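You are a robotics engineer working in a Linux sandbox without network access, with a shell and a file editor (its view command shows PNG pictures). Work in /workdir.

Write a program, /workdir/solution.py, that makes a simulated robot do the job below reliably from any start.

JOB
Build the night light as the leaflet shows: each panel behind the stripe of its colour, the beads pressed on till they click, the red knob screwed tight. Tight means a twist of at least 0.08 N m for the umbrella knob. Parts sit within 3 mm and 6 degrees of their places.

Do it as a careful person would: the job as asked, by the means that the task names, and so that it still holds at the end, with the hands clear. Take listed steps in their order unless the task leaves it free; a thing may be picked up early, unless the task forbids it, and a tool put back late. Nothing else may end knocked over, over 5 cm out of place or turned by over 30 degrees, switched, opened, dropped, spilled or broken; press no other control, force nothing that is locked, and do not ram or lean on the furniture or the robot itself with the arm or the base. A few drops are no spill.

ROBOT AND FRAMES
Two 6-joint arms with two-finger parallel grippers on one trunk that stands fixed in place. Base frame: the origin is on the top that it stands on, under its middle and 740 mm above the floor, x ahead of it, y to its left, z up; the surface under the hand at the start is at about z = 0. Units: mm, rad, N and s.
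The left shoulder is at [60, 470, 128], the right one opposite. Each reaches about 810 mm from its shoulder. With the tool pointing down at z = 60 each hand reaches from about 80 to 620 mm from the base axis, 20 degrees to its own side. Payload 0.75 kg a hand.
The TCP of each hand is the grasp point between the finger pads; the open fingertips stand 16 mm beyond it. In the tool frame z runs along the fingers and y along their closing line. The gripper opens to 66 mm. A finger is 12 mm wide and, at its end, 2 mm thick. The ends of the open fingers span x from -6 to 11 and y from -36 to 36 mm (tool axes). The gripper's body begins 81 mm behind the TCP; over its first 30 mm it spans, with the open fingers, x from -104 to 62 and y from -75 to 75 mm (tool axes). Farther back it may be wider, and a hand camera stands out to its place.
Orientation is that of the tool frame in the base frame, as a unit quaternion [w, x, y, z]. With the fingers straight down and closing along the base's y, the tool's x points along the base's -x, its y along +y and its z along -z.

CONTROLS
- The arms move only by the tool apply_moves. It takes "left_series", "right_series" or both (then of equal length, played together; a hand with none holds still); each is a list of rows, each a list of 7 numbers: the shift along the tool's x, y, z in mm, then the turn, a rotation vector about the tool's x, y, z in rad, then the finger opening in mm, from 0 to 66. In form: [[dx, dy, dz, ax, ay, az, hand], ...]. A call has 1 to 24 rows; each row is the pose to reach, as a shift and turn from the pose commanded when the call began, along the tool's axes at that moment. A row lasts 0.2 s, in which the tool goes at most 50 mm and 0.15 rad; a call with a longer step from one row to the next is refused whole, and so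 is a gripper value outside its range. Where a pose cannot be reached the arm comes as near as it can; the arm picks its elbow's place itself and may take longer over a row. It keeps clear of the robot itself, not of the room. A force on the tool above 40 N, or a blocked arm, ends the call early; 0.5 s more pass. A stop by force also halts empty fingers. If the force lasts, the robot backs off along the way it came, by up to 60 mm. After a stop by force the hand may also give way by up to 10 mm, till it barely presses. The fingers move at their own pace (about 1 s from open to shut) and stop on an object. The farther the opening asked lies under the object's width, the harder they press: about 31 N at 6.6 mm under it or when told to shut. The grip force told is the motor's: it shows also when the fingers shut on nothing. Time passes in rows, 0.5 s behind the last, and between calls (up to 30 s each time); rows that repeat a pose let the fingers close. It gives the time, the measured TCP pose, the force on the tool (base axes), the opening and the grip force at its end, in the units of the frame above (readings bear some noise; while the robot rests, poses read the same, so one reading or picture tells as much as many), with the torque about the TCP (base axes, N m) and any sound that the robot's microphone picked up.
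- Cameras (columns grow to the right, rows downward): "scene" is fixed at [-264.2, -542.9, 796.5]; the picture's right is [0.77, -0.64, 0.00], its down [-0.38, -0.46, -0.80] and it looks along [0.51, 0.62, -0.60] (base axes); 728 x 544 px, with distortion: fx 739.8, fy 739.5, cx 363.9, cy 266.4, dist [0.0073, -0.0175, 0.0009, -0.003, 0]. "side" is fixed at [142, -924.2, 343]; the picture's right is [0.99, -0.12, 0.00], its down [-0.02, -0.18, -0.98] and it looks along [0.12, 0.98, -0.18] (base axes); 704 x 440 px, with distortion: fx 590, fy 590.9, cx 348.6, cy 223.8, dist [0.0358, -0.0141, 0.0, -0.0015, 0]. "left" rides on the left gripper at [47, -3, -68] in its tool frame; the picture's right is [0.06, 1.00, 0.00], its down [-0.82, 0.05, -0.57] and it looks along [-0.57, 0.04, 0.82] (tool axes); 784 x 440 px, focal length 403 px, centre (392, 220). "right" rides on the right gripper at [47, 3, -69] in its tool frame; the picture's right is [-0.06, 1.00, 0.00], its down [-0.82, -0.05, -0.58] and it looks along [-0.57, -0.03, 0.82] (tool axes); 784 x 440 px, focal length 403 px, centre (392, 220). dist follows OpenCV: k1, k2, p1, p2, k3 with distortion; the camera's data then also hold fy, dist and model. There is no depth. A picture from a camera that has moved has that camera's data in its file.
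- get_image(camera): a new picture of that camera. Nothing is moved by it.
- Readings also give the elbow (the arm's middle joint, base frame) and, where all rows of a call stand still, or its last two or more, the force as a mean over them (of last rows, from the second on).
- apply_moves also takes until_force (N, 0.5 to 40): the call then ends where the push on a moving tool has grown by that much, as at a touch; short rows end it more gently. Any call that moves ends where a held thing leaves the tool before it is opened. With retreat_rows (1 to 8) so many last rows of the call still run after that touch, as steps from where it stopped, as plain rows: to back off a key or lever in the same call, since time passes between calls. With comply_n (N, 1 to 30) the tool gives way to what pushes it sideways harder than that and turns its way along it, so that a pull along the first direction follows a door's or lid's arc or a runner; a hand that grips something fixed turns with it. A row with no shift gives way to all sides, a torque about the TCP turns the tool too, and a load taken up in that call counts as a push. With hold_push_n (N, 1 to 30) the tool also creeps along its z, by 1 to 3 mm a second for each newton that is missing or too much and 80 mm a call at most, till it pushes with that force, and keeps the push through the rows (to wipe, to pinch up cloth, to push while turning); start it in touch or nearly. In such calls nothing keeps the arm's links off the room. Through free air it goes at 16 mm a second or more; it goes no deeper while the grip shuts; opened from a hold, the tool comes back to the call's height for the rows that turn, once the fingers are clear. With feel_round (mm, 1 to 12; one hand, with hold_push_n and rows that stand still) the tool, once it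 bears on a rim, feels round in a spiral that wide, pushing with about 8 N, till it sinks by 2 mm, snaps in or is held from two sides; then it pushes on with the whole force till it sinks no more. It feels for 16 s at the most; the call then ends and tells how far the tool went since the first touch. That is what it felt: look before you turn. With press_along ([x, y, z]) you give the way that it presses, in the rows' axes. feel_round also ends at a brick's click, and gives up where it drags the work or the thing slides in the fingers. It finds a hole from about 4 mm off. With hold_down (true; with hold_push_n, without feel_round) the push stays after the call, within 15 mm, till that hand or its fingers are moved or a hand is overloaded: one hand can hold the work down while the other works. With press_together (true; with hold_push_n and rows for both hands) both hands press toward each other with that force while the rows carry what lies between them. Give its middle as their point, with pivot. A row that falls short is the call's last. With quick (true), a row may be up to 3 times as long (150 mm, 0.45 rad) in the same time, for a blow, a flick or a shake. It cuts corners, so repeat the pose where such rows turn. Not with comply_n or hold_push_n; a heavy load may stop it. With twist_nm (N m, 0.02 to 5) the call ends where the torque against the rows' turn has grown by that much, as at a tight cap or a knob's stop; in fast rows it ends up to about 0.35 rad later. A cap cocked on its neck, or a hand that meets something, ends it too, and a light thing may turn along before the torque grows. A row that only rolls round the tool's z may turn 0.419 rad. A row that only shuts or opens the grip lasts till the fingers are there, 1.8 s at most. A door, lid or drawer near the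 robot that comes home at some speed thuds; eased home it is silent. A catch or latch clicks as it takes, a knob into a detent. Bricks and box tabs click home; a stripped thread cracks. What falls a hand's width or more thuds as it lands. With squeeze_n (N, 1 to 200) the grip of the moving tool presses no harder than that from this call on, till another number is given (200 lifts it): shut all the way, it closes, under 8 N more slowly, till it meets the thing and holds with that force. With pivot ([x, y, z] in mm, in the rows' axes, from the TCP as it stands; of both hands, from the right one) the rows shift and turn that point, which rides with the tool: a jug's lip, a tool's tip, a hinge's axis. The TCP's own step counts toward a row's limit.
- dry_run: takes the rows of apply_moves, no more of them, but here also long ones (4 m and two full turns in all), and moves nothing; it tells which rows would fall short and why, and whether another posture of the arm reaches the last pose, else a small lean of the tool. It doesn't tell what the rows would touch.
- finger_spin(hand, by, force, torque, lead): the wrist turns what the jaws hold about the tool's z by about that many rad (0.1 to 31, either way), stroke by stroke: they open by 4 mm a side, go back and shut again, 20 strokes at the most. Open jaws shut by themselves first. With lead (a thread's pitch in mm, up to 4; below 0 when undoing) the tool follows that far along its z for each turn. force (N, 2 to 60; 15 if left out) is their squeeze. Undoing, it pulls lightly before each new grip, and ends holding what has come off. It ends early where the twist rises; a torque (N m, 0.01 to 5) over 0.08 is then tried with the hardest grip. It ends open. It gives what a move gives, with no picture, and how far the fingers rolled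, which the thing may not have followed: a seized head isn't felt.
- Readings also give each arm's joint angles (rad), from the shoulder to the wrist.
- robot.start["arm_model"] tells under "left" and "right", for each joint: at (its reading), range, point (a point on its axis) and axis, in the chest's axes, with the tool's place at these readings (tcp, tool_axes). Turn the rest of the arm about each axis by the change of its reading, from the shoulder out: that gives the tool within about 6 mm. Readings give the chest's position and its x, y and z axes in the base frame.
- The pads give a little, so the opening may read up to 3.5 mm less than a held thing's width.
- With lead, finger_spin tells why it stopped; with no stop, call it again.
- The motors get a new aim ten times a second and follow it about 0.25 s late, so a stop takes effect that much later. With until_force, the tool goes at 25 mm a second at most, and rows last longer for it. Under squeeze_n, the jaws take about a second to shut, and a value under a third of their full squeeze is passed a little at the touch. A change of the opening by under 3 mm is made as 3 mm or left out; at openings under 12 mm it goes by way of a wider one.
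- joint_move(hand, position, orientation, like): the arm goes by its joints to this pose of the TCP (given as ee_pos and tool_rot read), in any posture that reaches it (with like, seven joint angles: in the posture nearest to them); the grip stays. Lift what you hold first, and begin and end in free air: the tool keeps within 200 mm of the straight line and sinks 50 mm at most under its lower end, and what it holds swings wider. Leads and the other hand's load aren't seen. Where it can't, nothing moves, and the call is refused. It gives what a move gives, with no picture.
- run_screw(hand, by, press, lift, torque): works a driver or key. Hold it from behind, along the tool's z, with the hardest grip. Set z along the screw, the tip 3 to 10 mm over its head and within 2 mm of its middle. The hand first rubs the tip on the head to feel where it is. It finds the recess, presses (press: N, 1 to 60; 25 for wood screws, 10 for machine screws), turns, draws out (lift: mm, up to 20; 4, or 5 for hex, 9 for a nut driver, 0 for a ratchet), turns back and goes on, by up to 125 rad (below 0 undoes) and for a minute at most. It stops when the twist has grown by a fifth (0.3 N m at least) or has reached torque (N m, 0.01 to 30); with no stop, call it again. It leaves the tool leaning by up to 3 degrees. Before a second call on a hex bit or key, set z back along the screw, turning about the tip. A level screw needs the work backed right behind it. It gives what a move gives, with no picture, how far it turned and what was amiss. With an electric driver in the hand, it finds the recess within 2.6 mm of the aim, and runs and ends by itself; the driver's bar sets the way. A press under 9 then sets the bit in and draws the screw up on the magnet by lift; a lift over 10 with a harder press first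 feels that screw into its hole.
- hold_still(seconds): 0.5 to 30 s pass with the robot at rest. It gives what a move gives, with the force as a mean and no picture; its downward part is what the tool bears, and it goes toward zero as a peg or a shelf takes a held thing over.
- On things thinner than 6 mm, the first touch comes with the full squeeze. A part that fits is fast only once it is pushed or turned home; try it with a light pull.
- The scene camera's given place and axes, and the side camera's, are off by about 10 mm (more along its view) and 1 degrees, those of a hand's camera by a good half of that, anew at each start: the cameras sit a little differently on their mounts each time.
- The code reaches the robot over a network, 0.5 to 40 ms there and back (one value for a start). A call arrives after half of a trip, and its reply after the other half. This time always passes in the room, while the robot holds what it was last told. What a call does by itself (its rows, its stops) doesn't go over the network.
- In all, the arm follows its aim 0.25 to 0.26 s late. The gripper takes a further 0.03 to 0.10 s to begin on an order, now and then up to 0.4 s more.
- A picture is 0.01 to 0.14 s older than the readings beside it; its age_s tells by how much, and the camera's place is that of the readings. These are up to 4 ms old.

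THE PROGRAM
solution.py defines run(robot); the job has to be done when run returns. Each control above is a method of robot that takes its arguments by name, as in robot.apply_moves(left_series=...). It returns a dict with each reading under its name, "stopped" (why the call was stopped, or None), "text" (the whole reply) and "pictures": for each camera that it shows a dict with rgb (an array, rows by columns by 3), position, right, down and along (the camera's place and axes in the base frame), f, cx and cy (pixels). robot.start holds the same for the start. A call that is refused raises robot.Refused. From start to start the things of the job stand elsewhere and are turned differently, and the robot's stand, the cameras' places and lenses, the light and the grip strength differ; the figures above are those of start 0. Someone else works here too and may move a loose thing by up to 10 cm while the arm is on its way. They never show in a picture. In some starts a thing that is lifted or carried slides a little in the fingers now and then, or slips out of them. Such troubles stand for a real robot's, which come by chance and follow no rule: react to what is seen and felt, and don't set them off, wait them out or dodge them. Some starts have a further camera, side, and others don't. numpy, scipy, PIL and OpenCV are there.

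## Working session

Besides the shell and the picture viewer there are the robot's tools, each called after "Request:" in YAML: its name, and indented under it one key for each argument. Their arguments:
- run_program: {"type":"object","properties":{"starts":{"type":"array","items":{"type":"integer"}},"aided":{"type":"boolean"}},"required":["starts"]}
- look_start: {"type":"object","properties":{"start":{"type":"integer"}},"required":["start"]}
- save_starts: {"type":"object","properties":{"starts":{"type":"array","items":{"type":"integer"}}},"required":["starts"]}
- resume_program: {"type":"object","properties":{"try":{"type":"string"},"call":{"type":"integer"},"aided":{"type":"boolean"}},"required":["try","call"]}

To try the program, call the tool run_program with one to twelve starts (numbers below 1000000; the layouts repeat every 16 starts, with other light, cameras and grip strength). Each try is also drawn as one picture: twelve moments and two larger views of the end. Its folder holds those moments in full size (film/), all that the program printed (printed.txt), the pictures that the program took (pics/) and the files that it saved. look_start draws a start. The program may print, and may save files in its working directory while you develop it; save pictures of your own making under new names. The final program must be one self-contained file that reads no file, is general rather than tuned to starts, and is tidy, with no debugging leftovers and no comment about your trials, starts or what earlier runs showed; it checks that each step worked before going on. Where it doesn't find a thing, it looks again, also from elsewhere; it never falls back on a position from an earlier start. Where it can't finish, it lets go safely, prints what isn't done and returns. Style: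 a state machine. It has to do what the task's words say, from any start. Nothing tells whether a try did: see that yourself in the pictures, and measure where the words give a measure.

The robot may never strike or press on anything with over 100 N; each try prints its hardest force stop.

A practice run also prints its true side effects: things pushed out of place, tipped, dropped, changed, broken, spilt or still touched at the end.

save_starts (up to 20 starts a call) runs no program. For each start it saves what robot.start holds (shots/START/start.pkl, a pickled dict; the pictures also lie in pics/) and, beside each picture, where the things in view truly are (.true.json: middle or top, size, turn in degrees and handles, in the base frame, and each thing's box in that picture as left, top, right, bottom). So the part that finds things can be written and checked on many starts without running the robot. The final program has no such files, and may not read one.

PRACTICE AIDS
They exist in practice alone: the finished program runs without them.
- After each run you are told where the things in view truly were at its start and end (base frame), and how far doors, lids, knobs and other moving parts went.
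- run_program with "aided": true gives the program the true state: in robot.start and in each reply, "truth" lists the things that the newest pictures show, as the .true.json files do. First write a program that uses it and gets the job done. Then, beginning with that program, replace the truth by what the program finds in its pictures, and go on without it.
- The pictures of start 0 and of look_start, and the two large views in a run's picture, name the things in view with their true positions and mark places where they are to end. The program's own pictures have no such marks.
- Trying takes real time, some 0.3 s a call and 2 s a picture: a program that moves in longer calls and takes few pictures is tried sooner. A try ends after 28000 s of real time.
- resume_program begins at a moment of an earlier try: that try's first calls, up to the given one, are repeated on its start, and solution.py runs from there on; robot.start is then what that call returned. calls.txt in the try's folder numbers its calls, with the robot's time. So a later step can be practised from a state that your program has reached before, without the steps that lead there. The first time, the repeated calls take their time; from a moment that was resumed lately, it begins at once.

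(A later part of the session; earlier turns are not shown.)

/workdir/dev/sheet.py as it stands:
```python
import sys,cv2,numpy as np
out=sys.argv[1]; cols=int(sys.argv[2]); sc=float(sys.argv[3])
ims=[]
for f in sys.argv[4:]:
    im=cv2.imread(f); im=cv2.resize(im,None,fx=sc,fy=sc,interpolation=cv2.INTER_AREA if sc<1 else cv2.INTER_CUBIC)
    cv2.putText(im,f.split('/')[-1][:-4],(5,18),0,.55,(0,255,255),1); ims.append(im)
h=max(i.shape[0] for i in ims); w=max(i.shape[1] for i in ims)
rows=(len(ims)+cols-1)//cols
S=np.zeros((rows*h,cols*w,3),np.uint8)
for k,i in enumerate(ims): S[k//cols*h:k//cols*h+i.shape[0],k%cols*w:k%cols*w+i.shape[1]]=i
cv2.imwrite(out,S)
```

```bash
cd /workdir; P=runs/007_start3/pics; python3 dev/sheet.py v/a.png 2 1 $(ls $P/*_left.png | sed -n '2p;4p;6p;7p') $(ls $P/*_right.png | sed -n '2p;4p;5p;6p')
```

```text
(no output)
```

View /workdir/v/a.png

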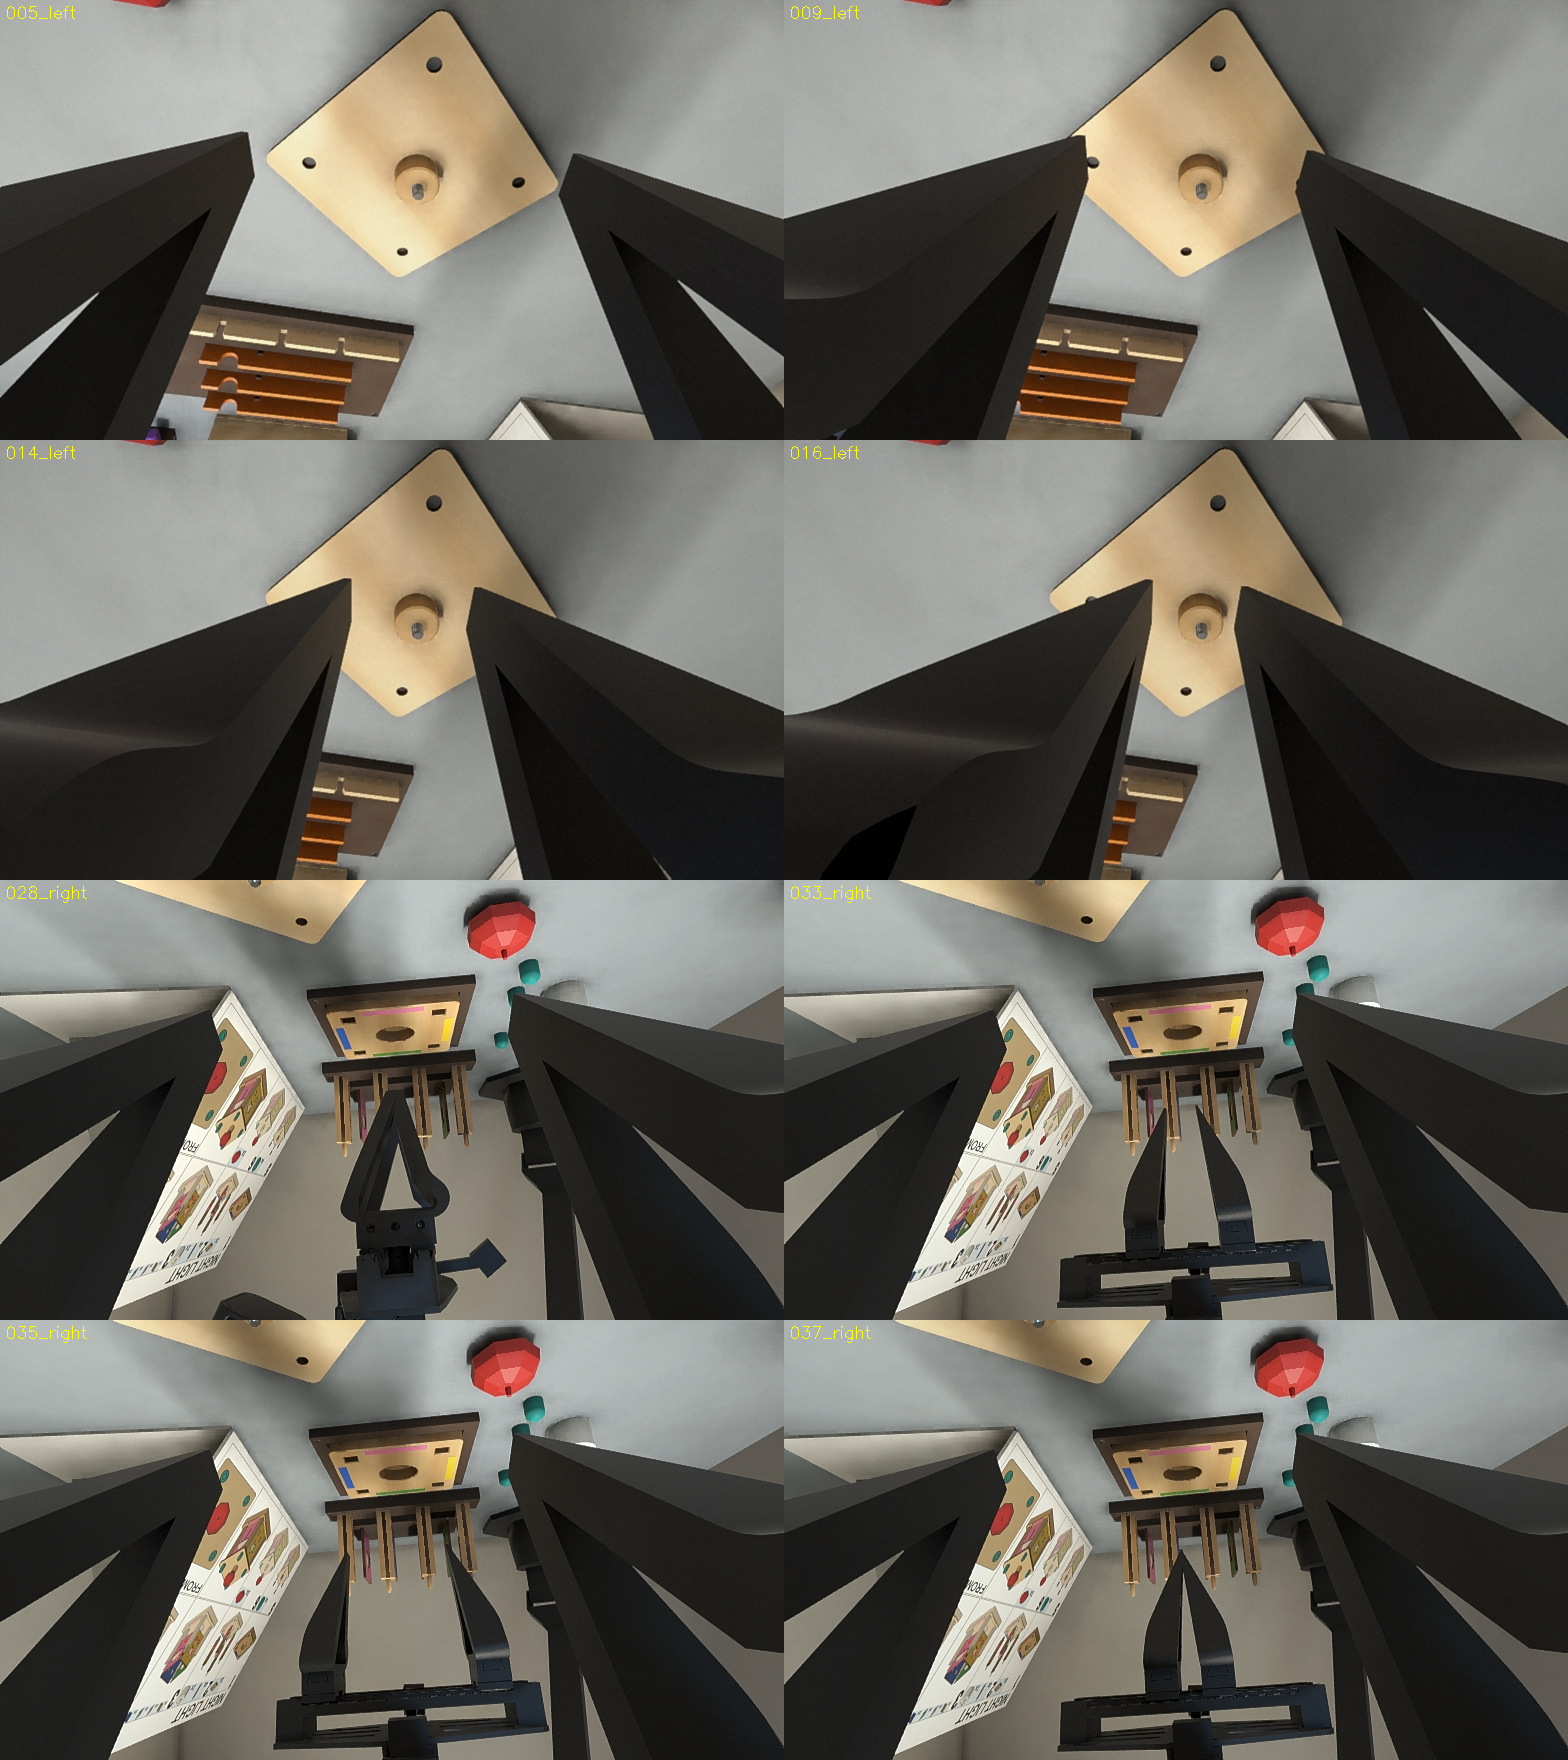

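```bash
cd /workdir; ls; ls dev v runs; cat dev/lib0.py; cat dev/eng0.py
```

```text
dev
pics
runs
shots
solution.py
start0
v
dev:
__pycache__
an1.py
an2.py
an3.py
an4.py
an5.py
an6.py
an6b.py
an7.py
an8.py
cal0.pkl
cal16.pkl
cal3.pkl
eng0.py
lib0.py
mont.py
prep.pkl
sheet.py
tr.py

runs:
002_start0
003_start0
003_start16
003_start3
004_start1
005_start1
006_start1
006_start4
007_start0
007_start3

v:
a.png
b.png
m0.png
m1.png
m2.png
m3.png
m4.png
import numpy as np, pickle, os, time, sys
from scipy.spatial.transform import Rotation as Rot
def qR(q): return Rot.from_quat([q[1],q[2],q[3],q[0]]).as_matrix()
def Rz(a): return Rot.from_rotvec([0,0,a]).as_matrix()
DOWN=np.diag([-1.,1,-1])
def tool(yaw=0,pitch=0):
    return Rz(np.radians(yaw))@DOWN@Rot.from_rotvec([0,np.radians(pitch),0]).as_matrix()
class Arm:
    def __init__(s,robot,side):
        s.robot=robot; s.side=side; s.r=robot.start
        s.p=np.array(s.r[side+'_ee_pos']); s.R=qR(s.r[side+'_tool_rot']); s.g=66
    def go(s,p,R=None,g=None,step=30,hold=0,**kw):
        p=np.array(p,float); R=s.R if R is None else R; g=s.g if g is None else g
        d=s.R.T@(p-s.p); rv=Rot.from_matrix(s.R.T@R).as_rotvec()
        n=int(max(1,np.ceil(np.linalg.norm(d)/step),np.ceil(np.linalg.norm(rv)/0.14)))
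        rows=[list(d*k/n)+list(rv*k/n)+[g] for k in range(1,n+1)]
        rows+=[rows[-1]]*hold
        s.r=s.robot.apply_moves(**{s.side+'_series':[[float(x) for x in r] for r in rows]},**kw)
        s.p,s.R,s.g=p,R,g
        return s.r
CAMP=np.array([47,-3,-68.]); CAMA=np.array([-0.57,0.04,0.82])
class Log:
    def __init__(s,robot,arm): s.robot=robot; s.arm=arm; s.log=[]
    def shot(s,tag,cam=None):
        a=s.arm; cam=cam or a.side
        r=s.robot.get_image(camera=cam)
        s.log.append(dict(tag=tag,p=a.p.copy(),R=a.R.copy(),r={k:v for k,v in a.r.items() if k not in('truth','pictures')},pic=r['pictures'][cam],truth=r.get('truth')))
    def note(s,tag):
        a=s.arm
        s.log.append(dict(tag=tag,p=a.p.copy(),R=a.R.copy(),r={k:v for k,v in a.r.items() if k not in('truth','pictures')}))
    def save(s): pickle.dump((s.robot.start,s.log),open('log.pkl','wb'))
def aim(target,R,dist,ang=24):
    d=np.array([-np.sin(np.radians(ang)),0.0,np.cos(np.radians(ang))])
    return np.array(target)-R@(CAMP+d*dist)
import numpy as np, cv2
from scipy.spatial.transform import Rotation as Rot
def rv(v): return Rot.from_rotvec(v).as_matrix()
def T(R=np.eye(3),p=(0,0,0)):
    M=np.eye(4); M[:3,:3]=R; M[:3,3]=p; return M
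inv=np.linalg.inv
def app(M,P): return P@M[:3,:3].T+M[:3,3]
def camT(pic):
    R=np.array([pic['right'],pic['down'],pic['along']]).T
    u,_,v=np.linalg.svd(R); return T(u@v,pic['position'])
def dT(x): return T(rv(x[3:6]),x[:3])
def logT(M): return np.r_[M[:3,3],Rot.from_matrix(M[:3,:3]).as_rotvec()]
class Pic:
    def __init__(s,pic):
        s.rgb=pic['rgb']; s.f=pic['f']; s.c=np.array([pic['cx']-.5,pic['cy']-.5]); s.T=camT(pic)
        s.img=cv2.GaussianBlur(s.rgb.astype('f4'),(0,0),0.6)
        s.h,s.w=s.rgb.shape[:2]
        s.free=np.ones((s.h,s.w),bool)
    def px(s,Q): return Q[...,:2]/Q[...,2:]*s.f+s.c
    def ray(s,uv):
        uv=np.asarray(uv,float); return np.concatenate([(uv-s.c)/s.f,np.ones(uv.shape[:-1]+(1,))],-1)
def seg(a,b,step=2.,trim=1.):
    a=np.array(a,float); b=np.array(b,float); L=np.linalg.norm(b-a); n=max(2,int((L-2*trim)/step)+1)
    t=np.linspace(trim,L-trim,n)/L
    return a+t[:,None]*(b-a), np.tile((b-a)/L,(n,1))
def profiles(pic,Q,D,reach):
    uv=pic.px(Q); t=pic.px(Q+.1*D)-uv; t/=np.linalg.norm(t,axis=1,keepdims=True)+1e-9
    n=np.stack([-t[:,1],t[:,0]],1)
    s=np.arange(-reach-1,reach+1.01,.5)
    G=uv[:,None]+s[None,:,None]*n[:,None]
    v=0
    for k in(-1,0,1):
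        H=(G+k*t[:,None]).astype('f4')
        v=v+cv2.remap(pic.img,H[...,0],H[...,1],cv2.INTER_CUBIC,borderMode=cv2.BORDER_REPLICATE)/3
    g=(v[:,4:]-v[:,:-4]); m=(v[:,4:]+v[:,:-4])/2
    ok=(uv[:,0]>2)&(uv[:,0]<pic.w-3)&(uv[:,1]>2)&(uv[:,1]<pic.h-3)&(Q[:,2]>5)
    ok[ok]=pic.free[uv[ok,1].round().astype(int),uv[ok,0].round().astype(int)]
    return uv,n,s[2:-2],g,m,ok
def match(pic,Q,D,reach,pol=None,thr=8):
    uv,n,s,g,m,ok=profiles(pic,Q,D,reach)
    r=np.linalg.norm(g,axis=2)
    if pol is not None:
        has=np.linalg.norm(pol,axis=1)>0
        r[has]=np.maximum((g*pol[:,None]).sum(2),0)[has]
    pk=np.zeros_like(r); pk[:,1:-1]=(r[:,1:-1]>=r[:,2:])&(r[:,1:-1]>r[:,:-2])
    sc=pk*np.sqrt(r)*np.exp(-.5*(s/reach)**2*1.5)
    k=np.clip(sc.argmax(1),1,len(s)-2); i=np.arange(len(k))
    a,b,c=r[i,k-1],r[i,k],r[i,k+1]
    off=s[k]+.5*np.clip(.5*(a-c)/(a-2*b+c-1e-9),-1,1)
    ok&=(sc.max(1)>0)&(b>thr)
    return uv+off[:,None]*n,n,ok
def solve(pic,M,P,uv,n,sig=.4,iters=4,prior=None):
    # M: object->camera ; perturbation in object frame
    for _ in range(iters):
        Q=app(M,P); r=((uv-pic.px(Q))*n).sum(1)
        a=np.c_[n,-(n*Q[:,:2]).sum(1)/Q[:,2]]*(pic.f/Q[:,2:]); a=a@M[:3,:3]
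        J=np.c_[a,np.cross(P,a)]
        w=1/(1+(r/sig/2)**2)**2
        H=J.T@(J*w[:,None])
        x=np.linalg.solve(H+np.eye(6)*1e-6,J.T@(w*r)); M=M@dT(x)
    return M,r,w,H
def base_edges(hp=42.,hh=6.7,s0=49.5,s1=57.5,sl=28.,pr=20.,half=60.):
    P=[];D=[];G=[]
    for k in range(4):
        R=rv([0,0,k*np.pi/2])
        def add(a,b,g,**kw):
            p,d=seg(list(a)+[0],list(b)+[0],**kw); P.append(p@R.T); D.append(d@R.T); G.extend([g]*len(p))
        add((half,-52),(half,52),0,step=3)
        c=[(hp-hh,hp-hh),(hp+hh,hp-hh),(hp+hh,hp+hh),(hp-hh,hp+hh)]
        for i in range(4): add(c[i],c[(i+1)%4],1,trim=1.5)
        c=[(s0,-sl),(s1,-sl),(s1,sl),(s0,sl)]
        for i in range(4): add(c[i],c[(i+1)%4],2+k,trim=1.5)
    a=np.arange(48)*np.pi/24
    P.append(np.c_[pr*np.cos(a),pr*np.sin(a),0*a]); D.append(np.c_[-np.sin(a),np.cos(a),0*a]); G+=[6]*48
    return np.vstack(P),np.vstack(D),np.array(G)
def base_pol(G):
    wood=np.array([220,175,120.])
    ins={0:wood-np.array([80,60,45.]),1:np.array([-1,-1,-1.]),6:np.array([-1,-1,-1.]),2:np.array([60,100,200.])-wood,3:np.array([80,165,70.])-wood,4:np.array([.2,.4,-1]),5:np.array([235,150,185.])-wood}
    p=np.array([ins[g] for g in G]); return -p/np.linalg.norm(p,axis=1,keepdims=True)
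def darkmask(pic):
    v=pic.img.max(2); m=(v<48)&((v-pic.img.min(2))<12)
    m=cv2.morphologyEx(m.astype('u1'),cv2.MORPH_OPEN,np.ones((9,9),'u1'))
    return cv2.dilate(m,np.ones((9,9),'u1'))>0
def coarse(pic,M,P,D,pol,reach=40):
    Q=app(M,P); uv,n,s,g,m,ok=profiles(pic,Q,D@M[:3,:3].T,reach*1.42//1+1)
    r=np.sqrt(np.maximum((g*pol[:,None]).sum(2),0)); r=cv2.dilate(r.astype('f4'),np.ones((1,7),'u1'))
    sh=np.stack(np.meshgrid(np.arange(-reach,reach,1.5),np.arange(-reach,reach,1.5)),-1).reshape(-1,2)
    k=np.clip(((sh@n.T-s[0])*2).round().astype(int),0,len(s)-1)
    sc=(r[np.arange(len(r))[None],k]*ok).sum(1); b=sh[sc.argmax()]
    return T(rv([-b[1]/pic.f,b[0]/pic.f,0]))@M
def fit(pic,M,P,D,pol,reaches=(8,5,3,2,2)):
    for reach in reaches:
        uv,n,ok=match(pic,app(M,P),D@M[:3,:3].T,reach,pol)
        M,r,w,H=solve(pic,M,P[ok],uv[ok],n[ok],sig=max(.3,reach/4 if reach>2 else .3))
    return M,(uv,n,ok,r,w,H)
```

View /workdir/start0/pics/000_scene.png

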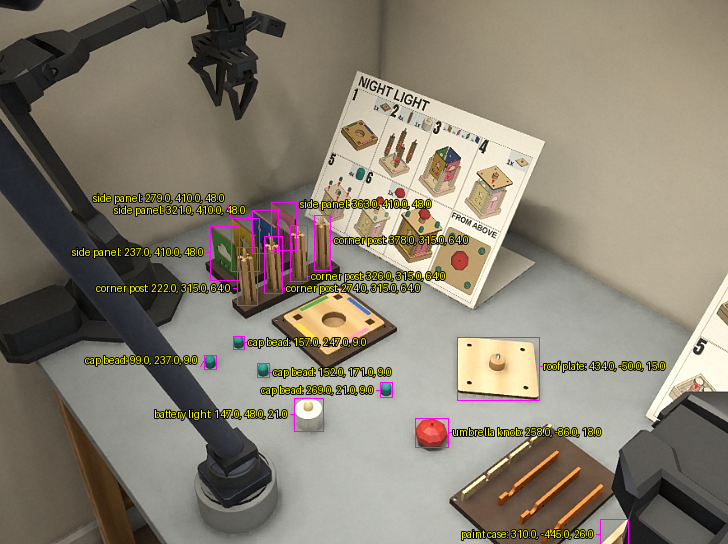

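```bash
cd /workdir; cat dev/an4.py; echo ------; cat dev/an5.py; echo -----; cat dev/an8.py; echo ----; cat solution.py; ls runs/002_start0 runs/002_start0/pics; cat shots/0/*scene*.true.json 2>/dev/null | head -c 3000; ls shots/0 shots/0/pics
```

```text
import pickle,sys
sys.path.insert(0,'dev')
from eng0 import *
from lib0 import qR
from scipy.optimize import least_squares
np.set_printoptions(precision=2,suppress=True,linewidth=200)
J=[0,1,3,4,5,6]
B=T(p=(300,185,18))
class Kin:
    def __init__(s,m,chest=(0,0,128.)):
        s.q0=np.array(m['at'])[J]; s.pt=np.array(m['point'])[J]+chest; s.ax=np.array(m['axis'])[J]; s.ax/=np.linalg.norm(s.ax,axis=1,keepdims=True)
        u,_,v=np.linalg.svd(np.array(m['tool_axes']).T); s.T0=T(u@v,np.array(m['tcp'])+chest)
    def fk(s,q):
        M=np.eye(4); pts=[];axs=[]
        for p,a,d in zip(s.pt,s.ax,q-s.q0):
            pts.append(app(M,p)); axs.append(M[:3,:3]@a); R=rv(a*d); M=M@T(R,p-R@p)
        return M@s.T0,np.array(pts),np.array(axs)
    def ik(s,G,q):
        for _ in range(6):
            M,p,a=s.fk(q); Jm=np.c_[np.cross(a,M[:3,3]-p),a].T
            q=q+np.linalg.solve(Jm,np.r_[G[:3,3]-M[:3,3],logT(G@inv(M))[3:]])
        return q
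def grav(M,p,a):
    pts=[(p[1]+p[2])/2,(p[2]+p[4])/2,(p[4]+M[:3,3])/2]; m=[.8,.9,.9]; first=[2,4,6]
    tau=np.zeros(6)
    for c,mm,n in zip(pts,m,first):
        for i in range(n): tau[i]+=a[i]@np.cross((c-p[i])/1000,[0,0,-9.81*mm])
    return tau
if __name__=='__main__':
  for s in (0,16,3):
    am,out=pickle.load(open(f'dev/cal{s}.pkl','rb')); K=Kin(am['left'])
    D=[o for o in out if o['n']>(300 if o['tag']=='cal' else 160)]
    for o in D:
        q=np.array(o['r']['left_joint angles'])[J]; M,p,a=K.fk(q); o['pa']=p,a; o['tau']=grav(M,p,a)
        tool=T(qR(o['r']['left_tool_rot']),o['r']['left_ee_pos']); o['fkerr']=logT(inv(tool)@M)
        o['q']=K.ik(tool,q); o['qc']=K.ik(T(o['R'],o['p']),q); o['L']=np.linalg.cholesky(o['H']/.3**2).T
    print('fk err',np.abs([o['fkerr'] for o in D]).max(0))
    def pred(x,o,use):
        d=x[:6].copy()
        if 'g' in use: d+=x[12:18]*o['tau']
        if 's' in use: d+=x[18:24]*(o['q']-o['q'].mean()*0)
        if 'b' in use: d+=x[24:30]*(o['qc']-o['q'])*100
        M=np.eye(4)
        for p,a,dd in zip(*o['pa'],d): R=rv(a*dd); M=M@T(R,p-R@p)
        if 'w' in use: M=dT(x[30:36]*[100,100,100,1,1,1])@M
        return M@o['Cr']@dT(x[6:12]*[100,100,100,1,1,1])
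    for use in ['','g','w','gw','gws','gwb']:
        def err(x): return np.array([logT(inv(B)@o['C']@inv(pred(x,o,use))@B) for o in D])
        def res(x): return np.r_[(err(x)*[1,1,1,300,300,300]).ravel(),x*1]
        r=least_squares(res,np.zeros(36)); x=r.x; e=err(x)
        print(s,use,'rms',e.std(0)*[1,1,1,57,57,57],'off',np.degrees(x[:6]),'cam',x[6:12]*[100,100,100,57,57,57])
        for u,sl in(('g',12),('s',18),('b',24)):
            if u in use: print('     ',u,np.degrees(x[sl:sl+6]))
        if 'w' in use: print('      w',x[30:]*[100,100,100,57,57,57])
------
import pickle,sys,os
sys.path.insert(0,'dev')
from eng0 import *
from an4 import Kin,grav,J
from lib0 import qR
np.set_printoptions(precision=2,suppress=True,linewidth=200)
B=T(p=(300,185,18))
dims=np.array([42,6.4,49.2,57.2,28.05,20.,60])
def prep(s):
    st,log=pickle.load(open(f'runs/003_start{s}/log.pkl','rb')); K=Kin(st['arm_model']['left'])
    E=[e for e in log if 'pic' in e][:51]; out=[]
    P,D,G=base_edges(*dims); pol=base_pol(G)
    for e in E:
        pic=Pic(e['pic']); pic.free=~darkmask(pic)
        M=coarse(pic,inv(pic.T)@B,P,D,pol)
        M,(uv,n,ok,r,w,H)=fit(pic,M,P,D,pol,(12,8,5,3,2,2))
        if (w>.5).sum()<(280 if e['tag']=='cal' else 160): continue
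        q=np.array(e['r']['left_joint angles'])[J]; Mk,p,a=K.fk(q)
        tool=T(qR(e['r']['left_tool_rot']),e['r']['left_ee_pos'])
        out.append(dict(P=P[ok],G=G[ok],uv=uv[ok],n=n[ok],w=w,M=M,Cr=pic.T,p=p,a=a,q=q,tau=grav(Mk,p,a),dq=K.ik(T(e['R'],e['p']),q)-K.ik(tool,q),tool=tool,idx=np.nonzero(ok)[0]))
    return out
if not os.path.exists('dev/prep.pkl'): pickle.dump({s:prep(s) for s in (0,16,3)},open('dev/prep.pkl','wb'))
data=pickle.load(open('dev/prep.pkl','rb'))
P0,D0,G0=base_edges(*dims)
N0=np.cross(D0,[0,0,1.])
blocks=dict(off=(6,.03),camt=(3,6),camr=(3,.012),wt=(3,3),wr=(3,.01),g=(6,.005),b=(6,.5),f=(1,.01),k=(1,.02),c=(2,3),l=(3,.005),grow=(7,.3),s=(6,.01),rz=(7,1.))
def run(D,use):
    names=[k for k in blocks if k in use]; sl={}; i=0
    for k in names: sl[k]=slice(i,i+blocks[k][0]); i+=blocks[k][0]
    sig=np.concatenate([[blocks[k][1]]*blocks[k][0] for k in names])
    def get(x,k): return x[sl[k]] if k in sl else np.zeros(blocks[k][0])
    def pose(x,o):
        d=get(x,'off')+get(x,'g')*o['tau']+get(x,'b')*o['dq']+get(x,'s')*o['q']
        M=np.eye(4); l=get(x,'l'); p=o['p']; C=o['Cr'].copy()
        C[:3,3]+=l[0]*(p[2]-p[1])+l[1]*(p[4]-p[2])+l[2]*(p[1]-p[0])*3
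        for pp,a,dd in zip(p,o['a'],d): R=rv(a*dd); M=M@T(R,pp-R@pp)
        return M@C@T(rv(get(x,'camr')),get(x,'camt'))
    def res(x,o,e=np.zeros(6)):
        M=inv(pose(x,o)@dT(e))@B@T(rv(get(x,'wr')),get(x,'wt'))
        Pp=o['P']+get(x,'grow')[o['G'],None]*N0[o['idx']]; Pp[:,2]+=get(x,'rz')[o['G']]*(o['G']>0)
        Q=app(M,Pp); u=Q[:,:2]/Q[:,2:]; u=u*(1+get(x,'k')*(u*u).sum(1,keepdims=True))
        uv=u*403.4*(1+get(x,'f'))+[391.5,219.5]+get(x,'c')
        return ((o['uv']-uv)*o['n']).sum(1)*np.sqrt(o['w'])/.8
    x=np.zeros(len(sig)); es=np.array([.12,.12,.12,3e-4,3e-4,3e-4])
    for it in range(3):
        H=np.diag(1/sig**2); g=-x/sig**2; cost=0; E=[]; raw=[]
        for o in D:
            r=res(x,o); A=np.stack([(r-res(x+np.eye(len(x))[j]*sig[j]*1e-3,o))/(sig[j]*1e-3) for j in range(len(x))],1)
            Je=np.stack([(r-res(x,o,np.eye(6)[j]*es[j]*.1))/.1 for j in range(6)],1)
            S=np.linalg.inv(Je.T@Je+np.eye(6)); pr=lambda Y:Y-Je@(S@(Je.T@Y))
            H+=A.T@pr(A); g+=A.T@pr(r); cost+=r@pr(r); E.append(S@Je.T@r*es); raw.append(np.sqrt((r*r).sum()/o['w'].sum())*.8)
        x=x+np.linalg.solve(H,g)
    sd=np.sqrt(np.diag(np.linalg.inv(H)))
    print(use,'cost %.0f'%cost,'raw px %.3f'%np.mean(raw),'per-image',np.std(E,0)*[1,1,1,57,57,57])
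    for k in names:
        m=57.3 if k in('off','camr','wr','g') else 100 if k in 'flsk' else 1
        print('      ',k,get(x,k)*m,'+-',sd[sl[k]]*m)
base=['off','camt','camr','wt','wr','grow']
for s in (0,3):
    for extra in ([],['g'],['f','k','c'],['l'],['g','f','k','c','l','b','s','rz']):
        run(data[s],base+extra)
-----
import pickle,sys,numpy as np
np.set_printoptions(precision=1,suppress=True,linewidth=200)
log=pickle.load(open(sys.argv[1]+'/log.pkl','rb'))
for tag,qc,q,t,f,ja in log:
    if tag=='jm': q0=qc; print(q0)
    if tag!='off': print(tag.ljust(10),t,'cmd',(qc-q0)*1e3,'q',(q-q0)*1e3,'lag',(qc-q)*1e3,f)
----
import numpy as np, pickle, os, time, sys
from scipy.spatial.transform import Rotation as Rot
def qR(q): return Rot.from_quat([q[1],q[2],q[3],q[0]]).as_matrix()
def Rz(a): return Rot.from_rotvec([0,0,a]).as_matrix()
DOWN=np.diag([-1.,1,-1])
def tool(yaw=0,pitch=0):
    return Rz(np.radians(yaw))@DOWN@Rot.from_rotvec([0,np.radians(pitch),0]).as_matrix()
class Arm:
    def __init__(s,robot,side):
        s.robot=robot; s.side=side; s.r=robot.start
        s.p=np.array(s.r[side+'_ee_pos']); s.R=qR(s.r[side+'_tool_rot']); s.g=66
    def go(s,p,R=None,g=None,step=30,hold=0,**kw):
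        p=np.array(p,float); R=s.R if R is None else R; g=s.g if g is None else g
        d=s.R.T@(p-s.p); rv=Rot.from_matrix(s.R.T@R).as_rotvec()
        n=int(max(1,np.ceil(np.linalg.norm(d)/step),np.ceil(np.linalg.norm(rv)/0.14)))
        rows=[list(d*k/n)+list(rv*k/n)+[g] for k in range(1,n+1)]
        rows+=[rows[-1]]*hold
        s.r=s.robot.apply_moves(**{s.side+'_series':[[float(x) for x in r] for r in rows]},**kw)
        s.p,s.R,s.g=p,R,g
        return s.r
CAMP=np.array([47,-3,-68.]); CAMA=np.array([-0.57,0.04,0.82])
class Log:
    def __init__(s,robot,arm): s.robot=robot; s.arm=arm; s.log=[]
    def shot(s,tag,cam=None):
        a=s.arm; cam=cam or a.side
        r=s.robot.get_image(camera=cam)
        s.log.append(dict(tag=tag,p=a.p.copy(),R=a.R.copy(),r={k:v for k,v in a.r.items() if k not in('truth','pictures')},pic=r['pictures'][cam],truth=r.get('truth')))
    def note(s,tag):
        a=s.arm
        s.log.append(dict(tag=tag,p=a.p.copy(),R=a.R.copy(),r={k:v for k,v in a.r.items() if k not in('truth','pictures')}))
    def save(s): pickle.dump((s.robot.start,s.log),open('log.pkl','wb'))
def aim(target,R,dist,ang=24):
    d=np.array([-np.sin(np.radians(ang)),0.0,np.cos(np.radians(ang))])
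    return np.array(target)-R@(CAMP+d*dist)
def run(robot):
    L=Arm(robot,'left'); G=Log(robot,L)
    L.go([330,200,230],tool(0))
    L.go([330,20,150],tool(-80,-5))
    for g in (66,55,45,35,25,18,12,4,0):
        L.go(L.p,g=g,hold=3); G.shot('gap')
    L.go([300,60,150],tool(0),g=66)
    Rr=Arm(robot,'right'); G2=Log(robot,Rr)
    Rr.go([330,-350,260],tool(90))
    Rr.go([300,-120,150],tool(90,-40))
    G2.shot('side')
    L.go(L.p,g=20,hold=3); G2.shot('side')
    L.go(L.p,tool(-90),hold=3); G2.shot('side')
    L.go(L.p,g=66,hold=3); G2.shot('side')
    L.go(L.p,g=0,hold=5); G2.shot('side')
    G.log+=G2.log
    G.save()
runs/002_start0:
calls.txt
film
film.png
log.pkl
pics
printed.txt
solution.py

runs/002_start0/pics:
000_left.json
000_left.png
000_right.json
000_right.png
000_scene.json
000_scene.png
000_side.json
000_side.png
002_left.json
002_left.png
004_left.json
004_left.png
007_left.json
007_left.png
009_left.json
009_left.png
011_left.json
011_left.png
013_left.json
013_left.png
016_left.json
016_left.png
018_left.json
018_left.png
021_left.json
021_left.png
023_left.json
023_left.png
025_left.json
025_left.png
028_left.json
028_left.png
030_left.json
030_left.png
032_left.json
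032_left.png
shots/0:
pics
start.pkl

shots/0/pics:
000_left.json
000_left.png
000_left.true.json
000_right.json
000_right.png
000_right.true.json
000_scene.json
000_scene.png
000_scene.true.json
000_side.json
000_side.png
000_side.true.json
```

```bash
cd /workdir; cat shots/0/pics/000_scene.true.json | head -c 6000; echo; tail -32 runs/002_start0/solution.py; python3 dev/sheet.py v/a.png 2 1 runs/002_start0/pics/0{02,04,07,09,11,13}_left.png;  python3 dev/sheet.py v/b.png 2 1 runs/002_start0/pics/0{16,18,21,23,25,28,30,32}_left.png
```

```text
{"time_s": 0.0, "things": [{"name": "battery light", "centre": [147.0, 48.0, 21.0], "size": [38.0, 38.0, 41.0], "yaw": -29.0, "tilt": 0, "foot_top_z": [0.0, 41.0], "box": [294, 398, 323, 431]}, {"name": "corner post", "centre": [222.0, 315.0, 64.0], "size": [18.0, 18.0, 119.0], "yaw": -90.0, "tilt": 0, "foot_top_z": [4.0, 123.0], "box": [237, 247, 257, 305]}, {"name": "corner post", "centre": [274.0, 315.0, 64.0], "size": [18.0, 18.0, 119.0], "yaw": -90.0, "tilt": 0, "foot_top_z": [4.0, 123.0], "box": [264, 236, 282, 293]}, {"name": "corner post", "centre": [326.0, 315.0, 64.0], "size": [18.0, 18.0, 119.0], "yaw": -90.0, "tilt": 0, "foot_top_z": [4.0, 123.0], "box": [290, 225, 307, 281]}, {"name": "corner post", "centre": [378.0, 315.0, 64.0], "size": [18.0, 18.0, 119.0], "yaw": -90.0, "tilt": 0, "foot_top_z": [4.0, 123.0], "box": [314, 215, 330, 270]}, {"name": "side panel", "centre": [321.0, 410.0, 48.0], "size": [73.0, 4.0, 89.0], "yaw": -90.0, "tilt": 0, "foot_top_z": [3.0, 92.0], "box": [252, 210, 278, 253]}, {"name": "side panel", "centre": [237.0, 410.0, 48.0], "size": [73.0, 4.0, 89.0], "yaw": -90.0, "tilt": 0, "foot_top_z": [3.0, 92.0], "box": [210, 226, 239, 280]}, {"name": "side panel", "centre": [363.0, 410.0, 48.0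], "size": [73.0, 4.0, 89.0], "yaw": -90.0, "tilt": 0, "foot_top_z": [3.0, 92.0], "box": [271, 202, 296, 250]}, {"name": "side panel", "centre": [279.0, 410.0, 48.0], "size": [73.0, 4.0, 89.0], "yaw": -90.0, "tilt": 0, "foot_top_z": [3.0, 92.0], "box": [231, 218, 259, 271]}, {"name": "roof plate", "centre": [434.0, -50.0, 15.0], "size": [120.0, 120.0, 30.0], "yaw": 43.0, "tilt": 0, "foot_top_z": [0.0, 30.0], "box": [457, 337, 539, 400]}, {"name": "cap bead", "centre": [99.0, 237.0, 9.0], "size": [16.0, 16.0, 17.0], "yaw": -3.0, "tilt": 0, "foot_top_z": [0.0, 17.0], "box": [204, 355, 216, 369]}, {"name": "cap bead", "centre": [157.0, 247.0, 9.0], "size": [16.0, 16.0, 17.0], "yaw": -117.0, "tilt": 0, "foot_top_z": [0.0, 17.0], "box": [233, 336, 244, 349]}, {"name": "cap bead", "centre": [152.0, 171.0, 9.0], "size": [16.0, 16.0, 17.0], "yaw": -55.0, "tilt": 0, "foot_top_z": [0.0, 17.0], "box": [257, 363, 269, 377]}, {"name": "cap bead", "centre": [269.0, 21.0, 9.0], "size": [16.0, 16.0, 17.0], "yaw": -111.0, "tilt": 0, "foot_top_z": [0.0, 17.0], "box": [380, 382, 392, 397]}, {"name": "umbrella knob", "centre": [258.0, -86.0, 18.0], "size": [46.0, 46.0, 35.0], "yaw": -98.0, "tilt": 0, "foot_top_z": [0.0, 35.0], "box": [415, 418, 448, 447]}, {"name": "paint case", "centre": [310.0, -445.0, 26.0], "size": [190.0, 130.0, 53.0], "yaw": -90.0, "tilt": 0, "foot_top_z": [0.0, 53.0], "box": [600, 519, 628, 546]}]}
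        d=s.R.T@(p-s.p); rv=Rot.from_matrix(s.R.T@R).as_rotvec()
        n=int(max(1,np.ceil(np.linalg.norm(d)/step),np.ceil(np.linalg.norm(rv)/0.14)))
        rows=[list(d*k/n)+list(rv*k/n)+[g] for k in range(1,n+1)]
        rows+=[rows[-1]]*hold
        s.r=s.robot.apply_moves(**{s.side+'_series':[[float(x) for x in r] for r in rows]},**kw)
        s.p,s.R,s.g=p,R,g
        return s.r
def run(robot):
    print(os.getcwd(), os.listdir('.'), os.path.exists('/workdir/dev'), os.cpu_count(), [m for m in dir(robot) if m[0]!='_'])
    L=Arm(robot,'left'); log=[]
    def shot(tag):
        t=time.time()
        r=robot.get_image(camera='left'); log.append((tag,L.p,L.R,r))
        print(tag,L.p,r.get('left_ee_pos'),r.get('left_tool_rot'),r.get('left_contact_force'),list(r['pictures']),time.time()-t, r.get('time_s'))
        return r
    t=time.time()
    r=L.go([300,165,200],tool(0)); print(r['text'],list(r),list(r['pictures']),time.time()-t)
    r=shot('a'); print(r['text'],list(r)); print(r.get('truth'))
    L.go([330,165,120],tool(0)); shot('b')
    L.go([330,165,70],tool(0)); shot('c')
    L.go([300,165,60],tool(0),g=0,hold=5); shot('d')
    L.go([300,165,180],tool(0),g=66); shot('e')
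    L.go([250,315,180],tool(0)); shot('f')
    L.go([274,315,150],tool(0)); shot('g')
    L.go([274,410,170],tool(0)); shot('h')
    L.go([274,380,170],tool(-90)); shot('i')
    L.go([274,165,170],tool(-90)); shot('j')
    L.go([400,0,100],tool(-50,-10)); shot('k')
    L.go([240,-60,80],tool(-70,-15)); shot('l')
    L.go([150,171,60],tool(-70)); shot('m')
    L.go([150,48,90],tool(-70)); shot('n')
    pickle.dump(log,open('log.pkl','wb'))
```

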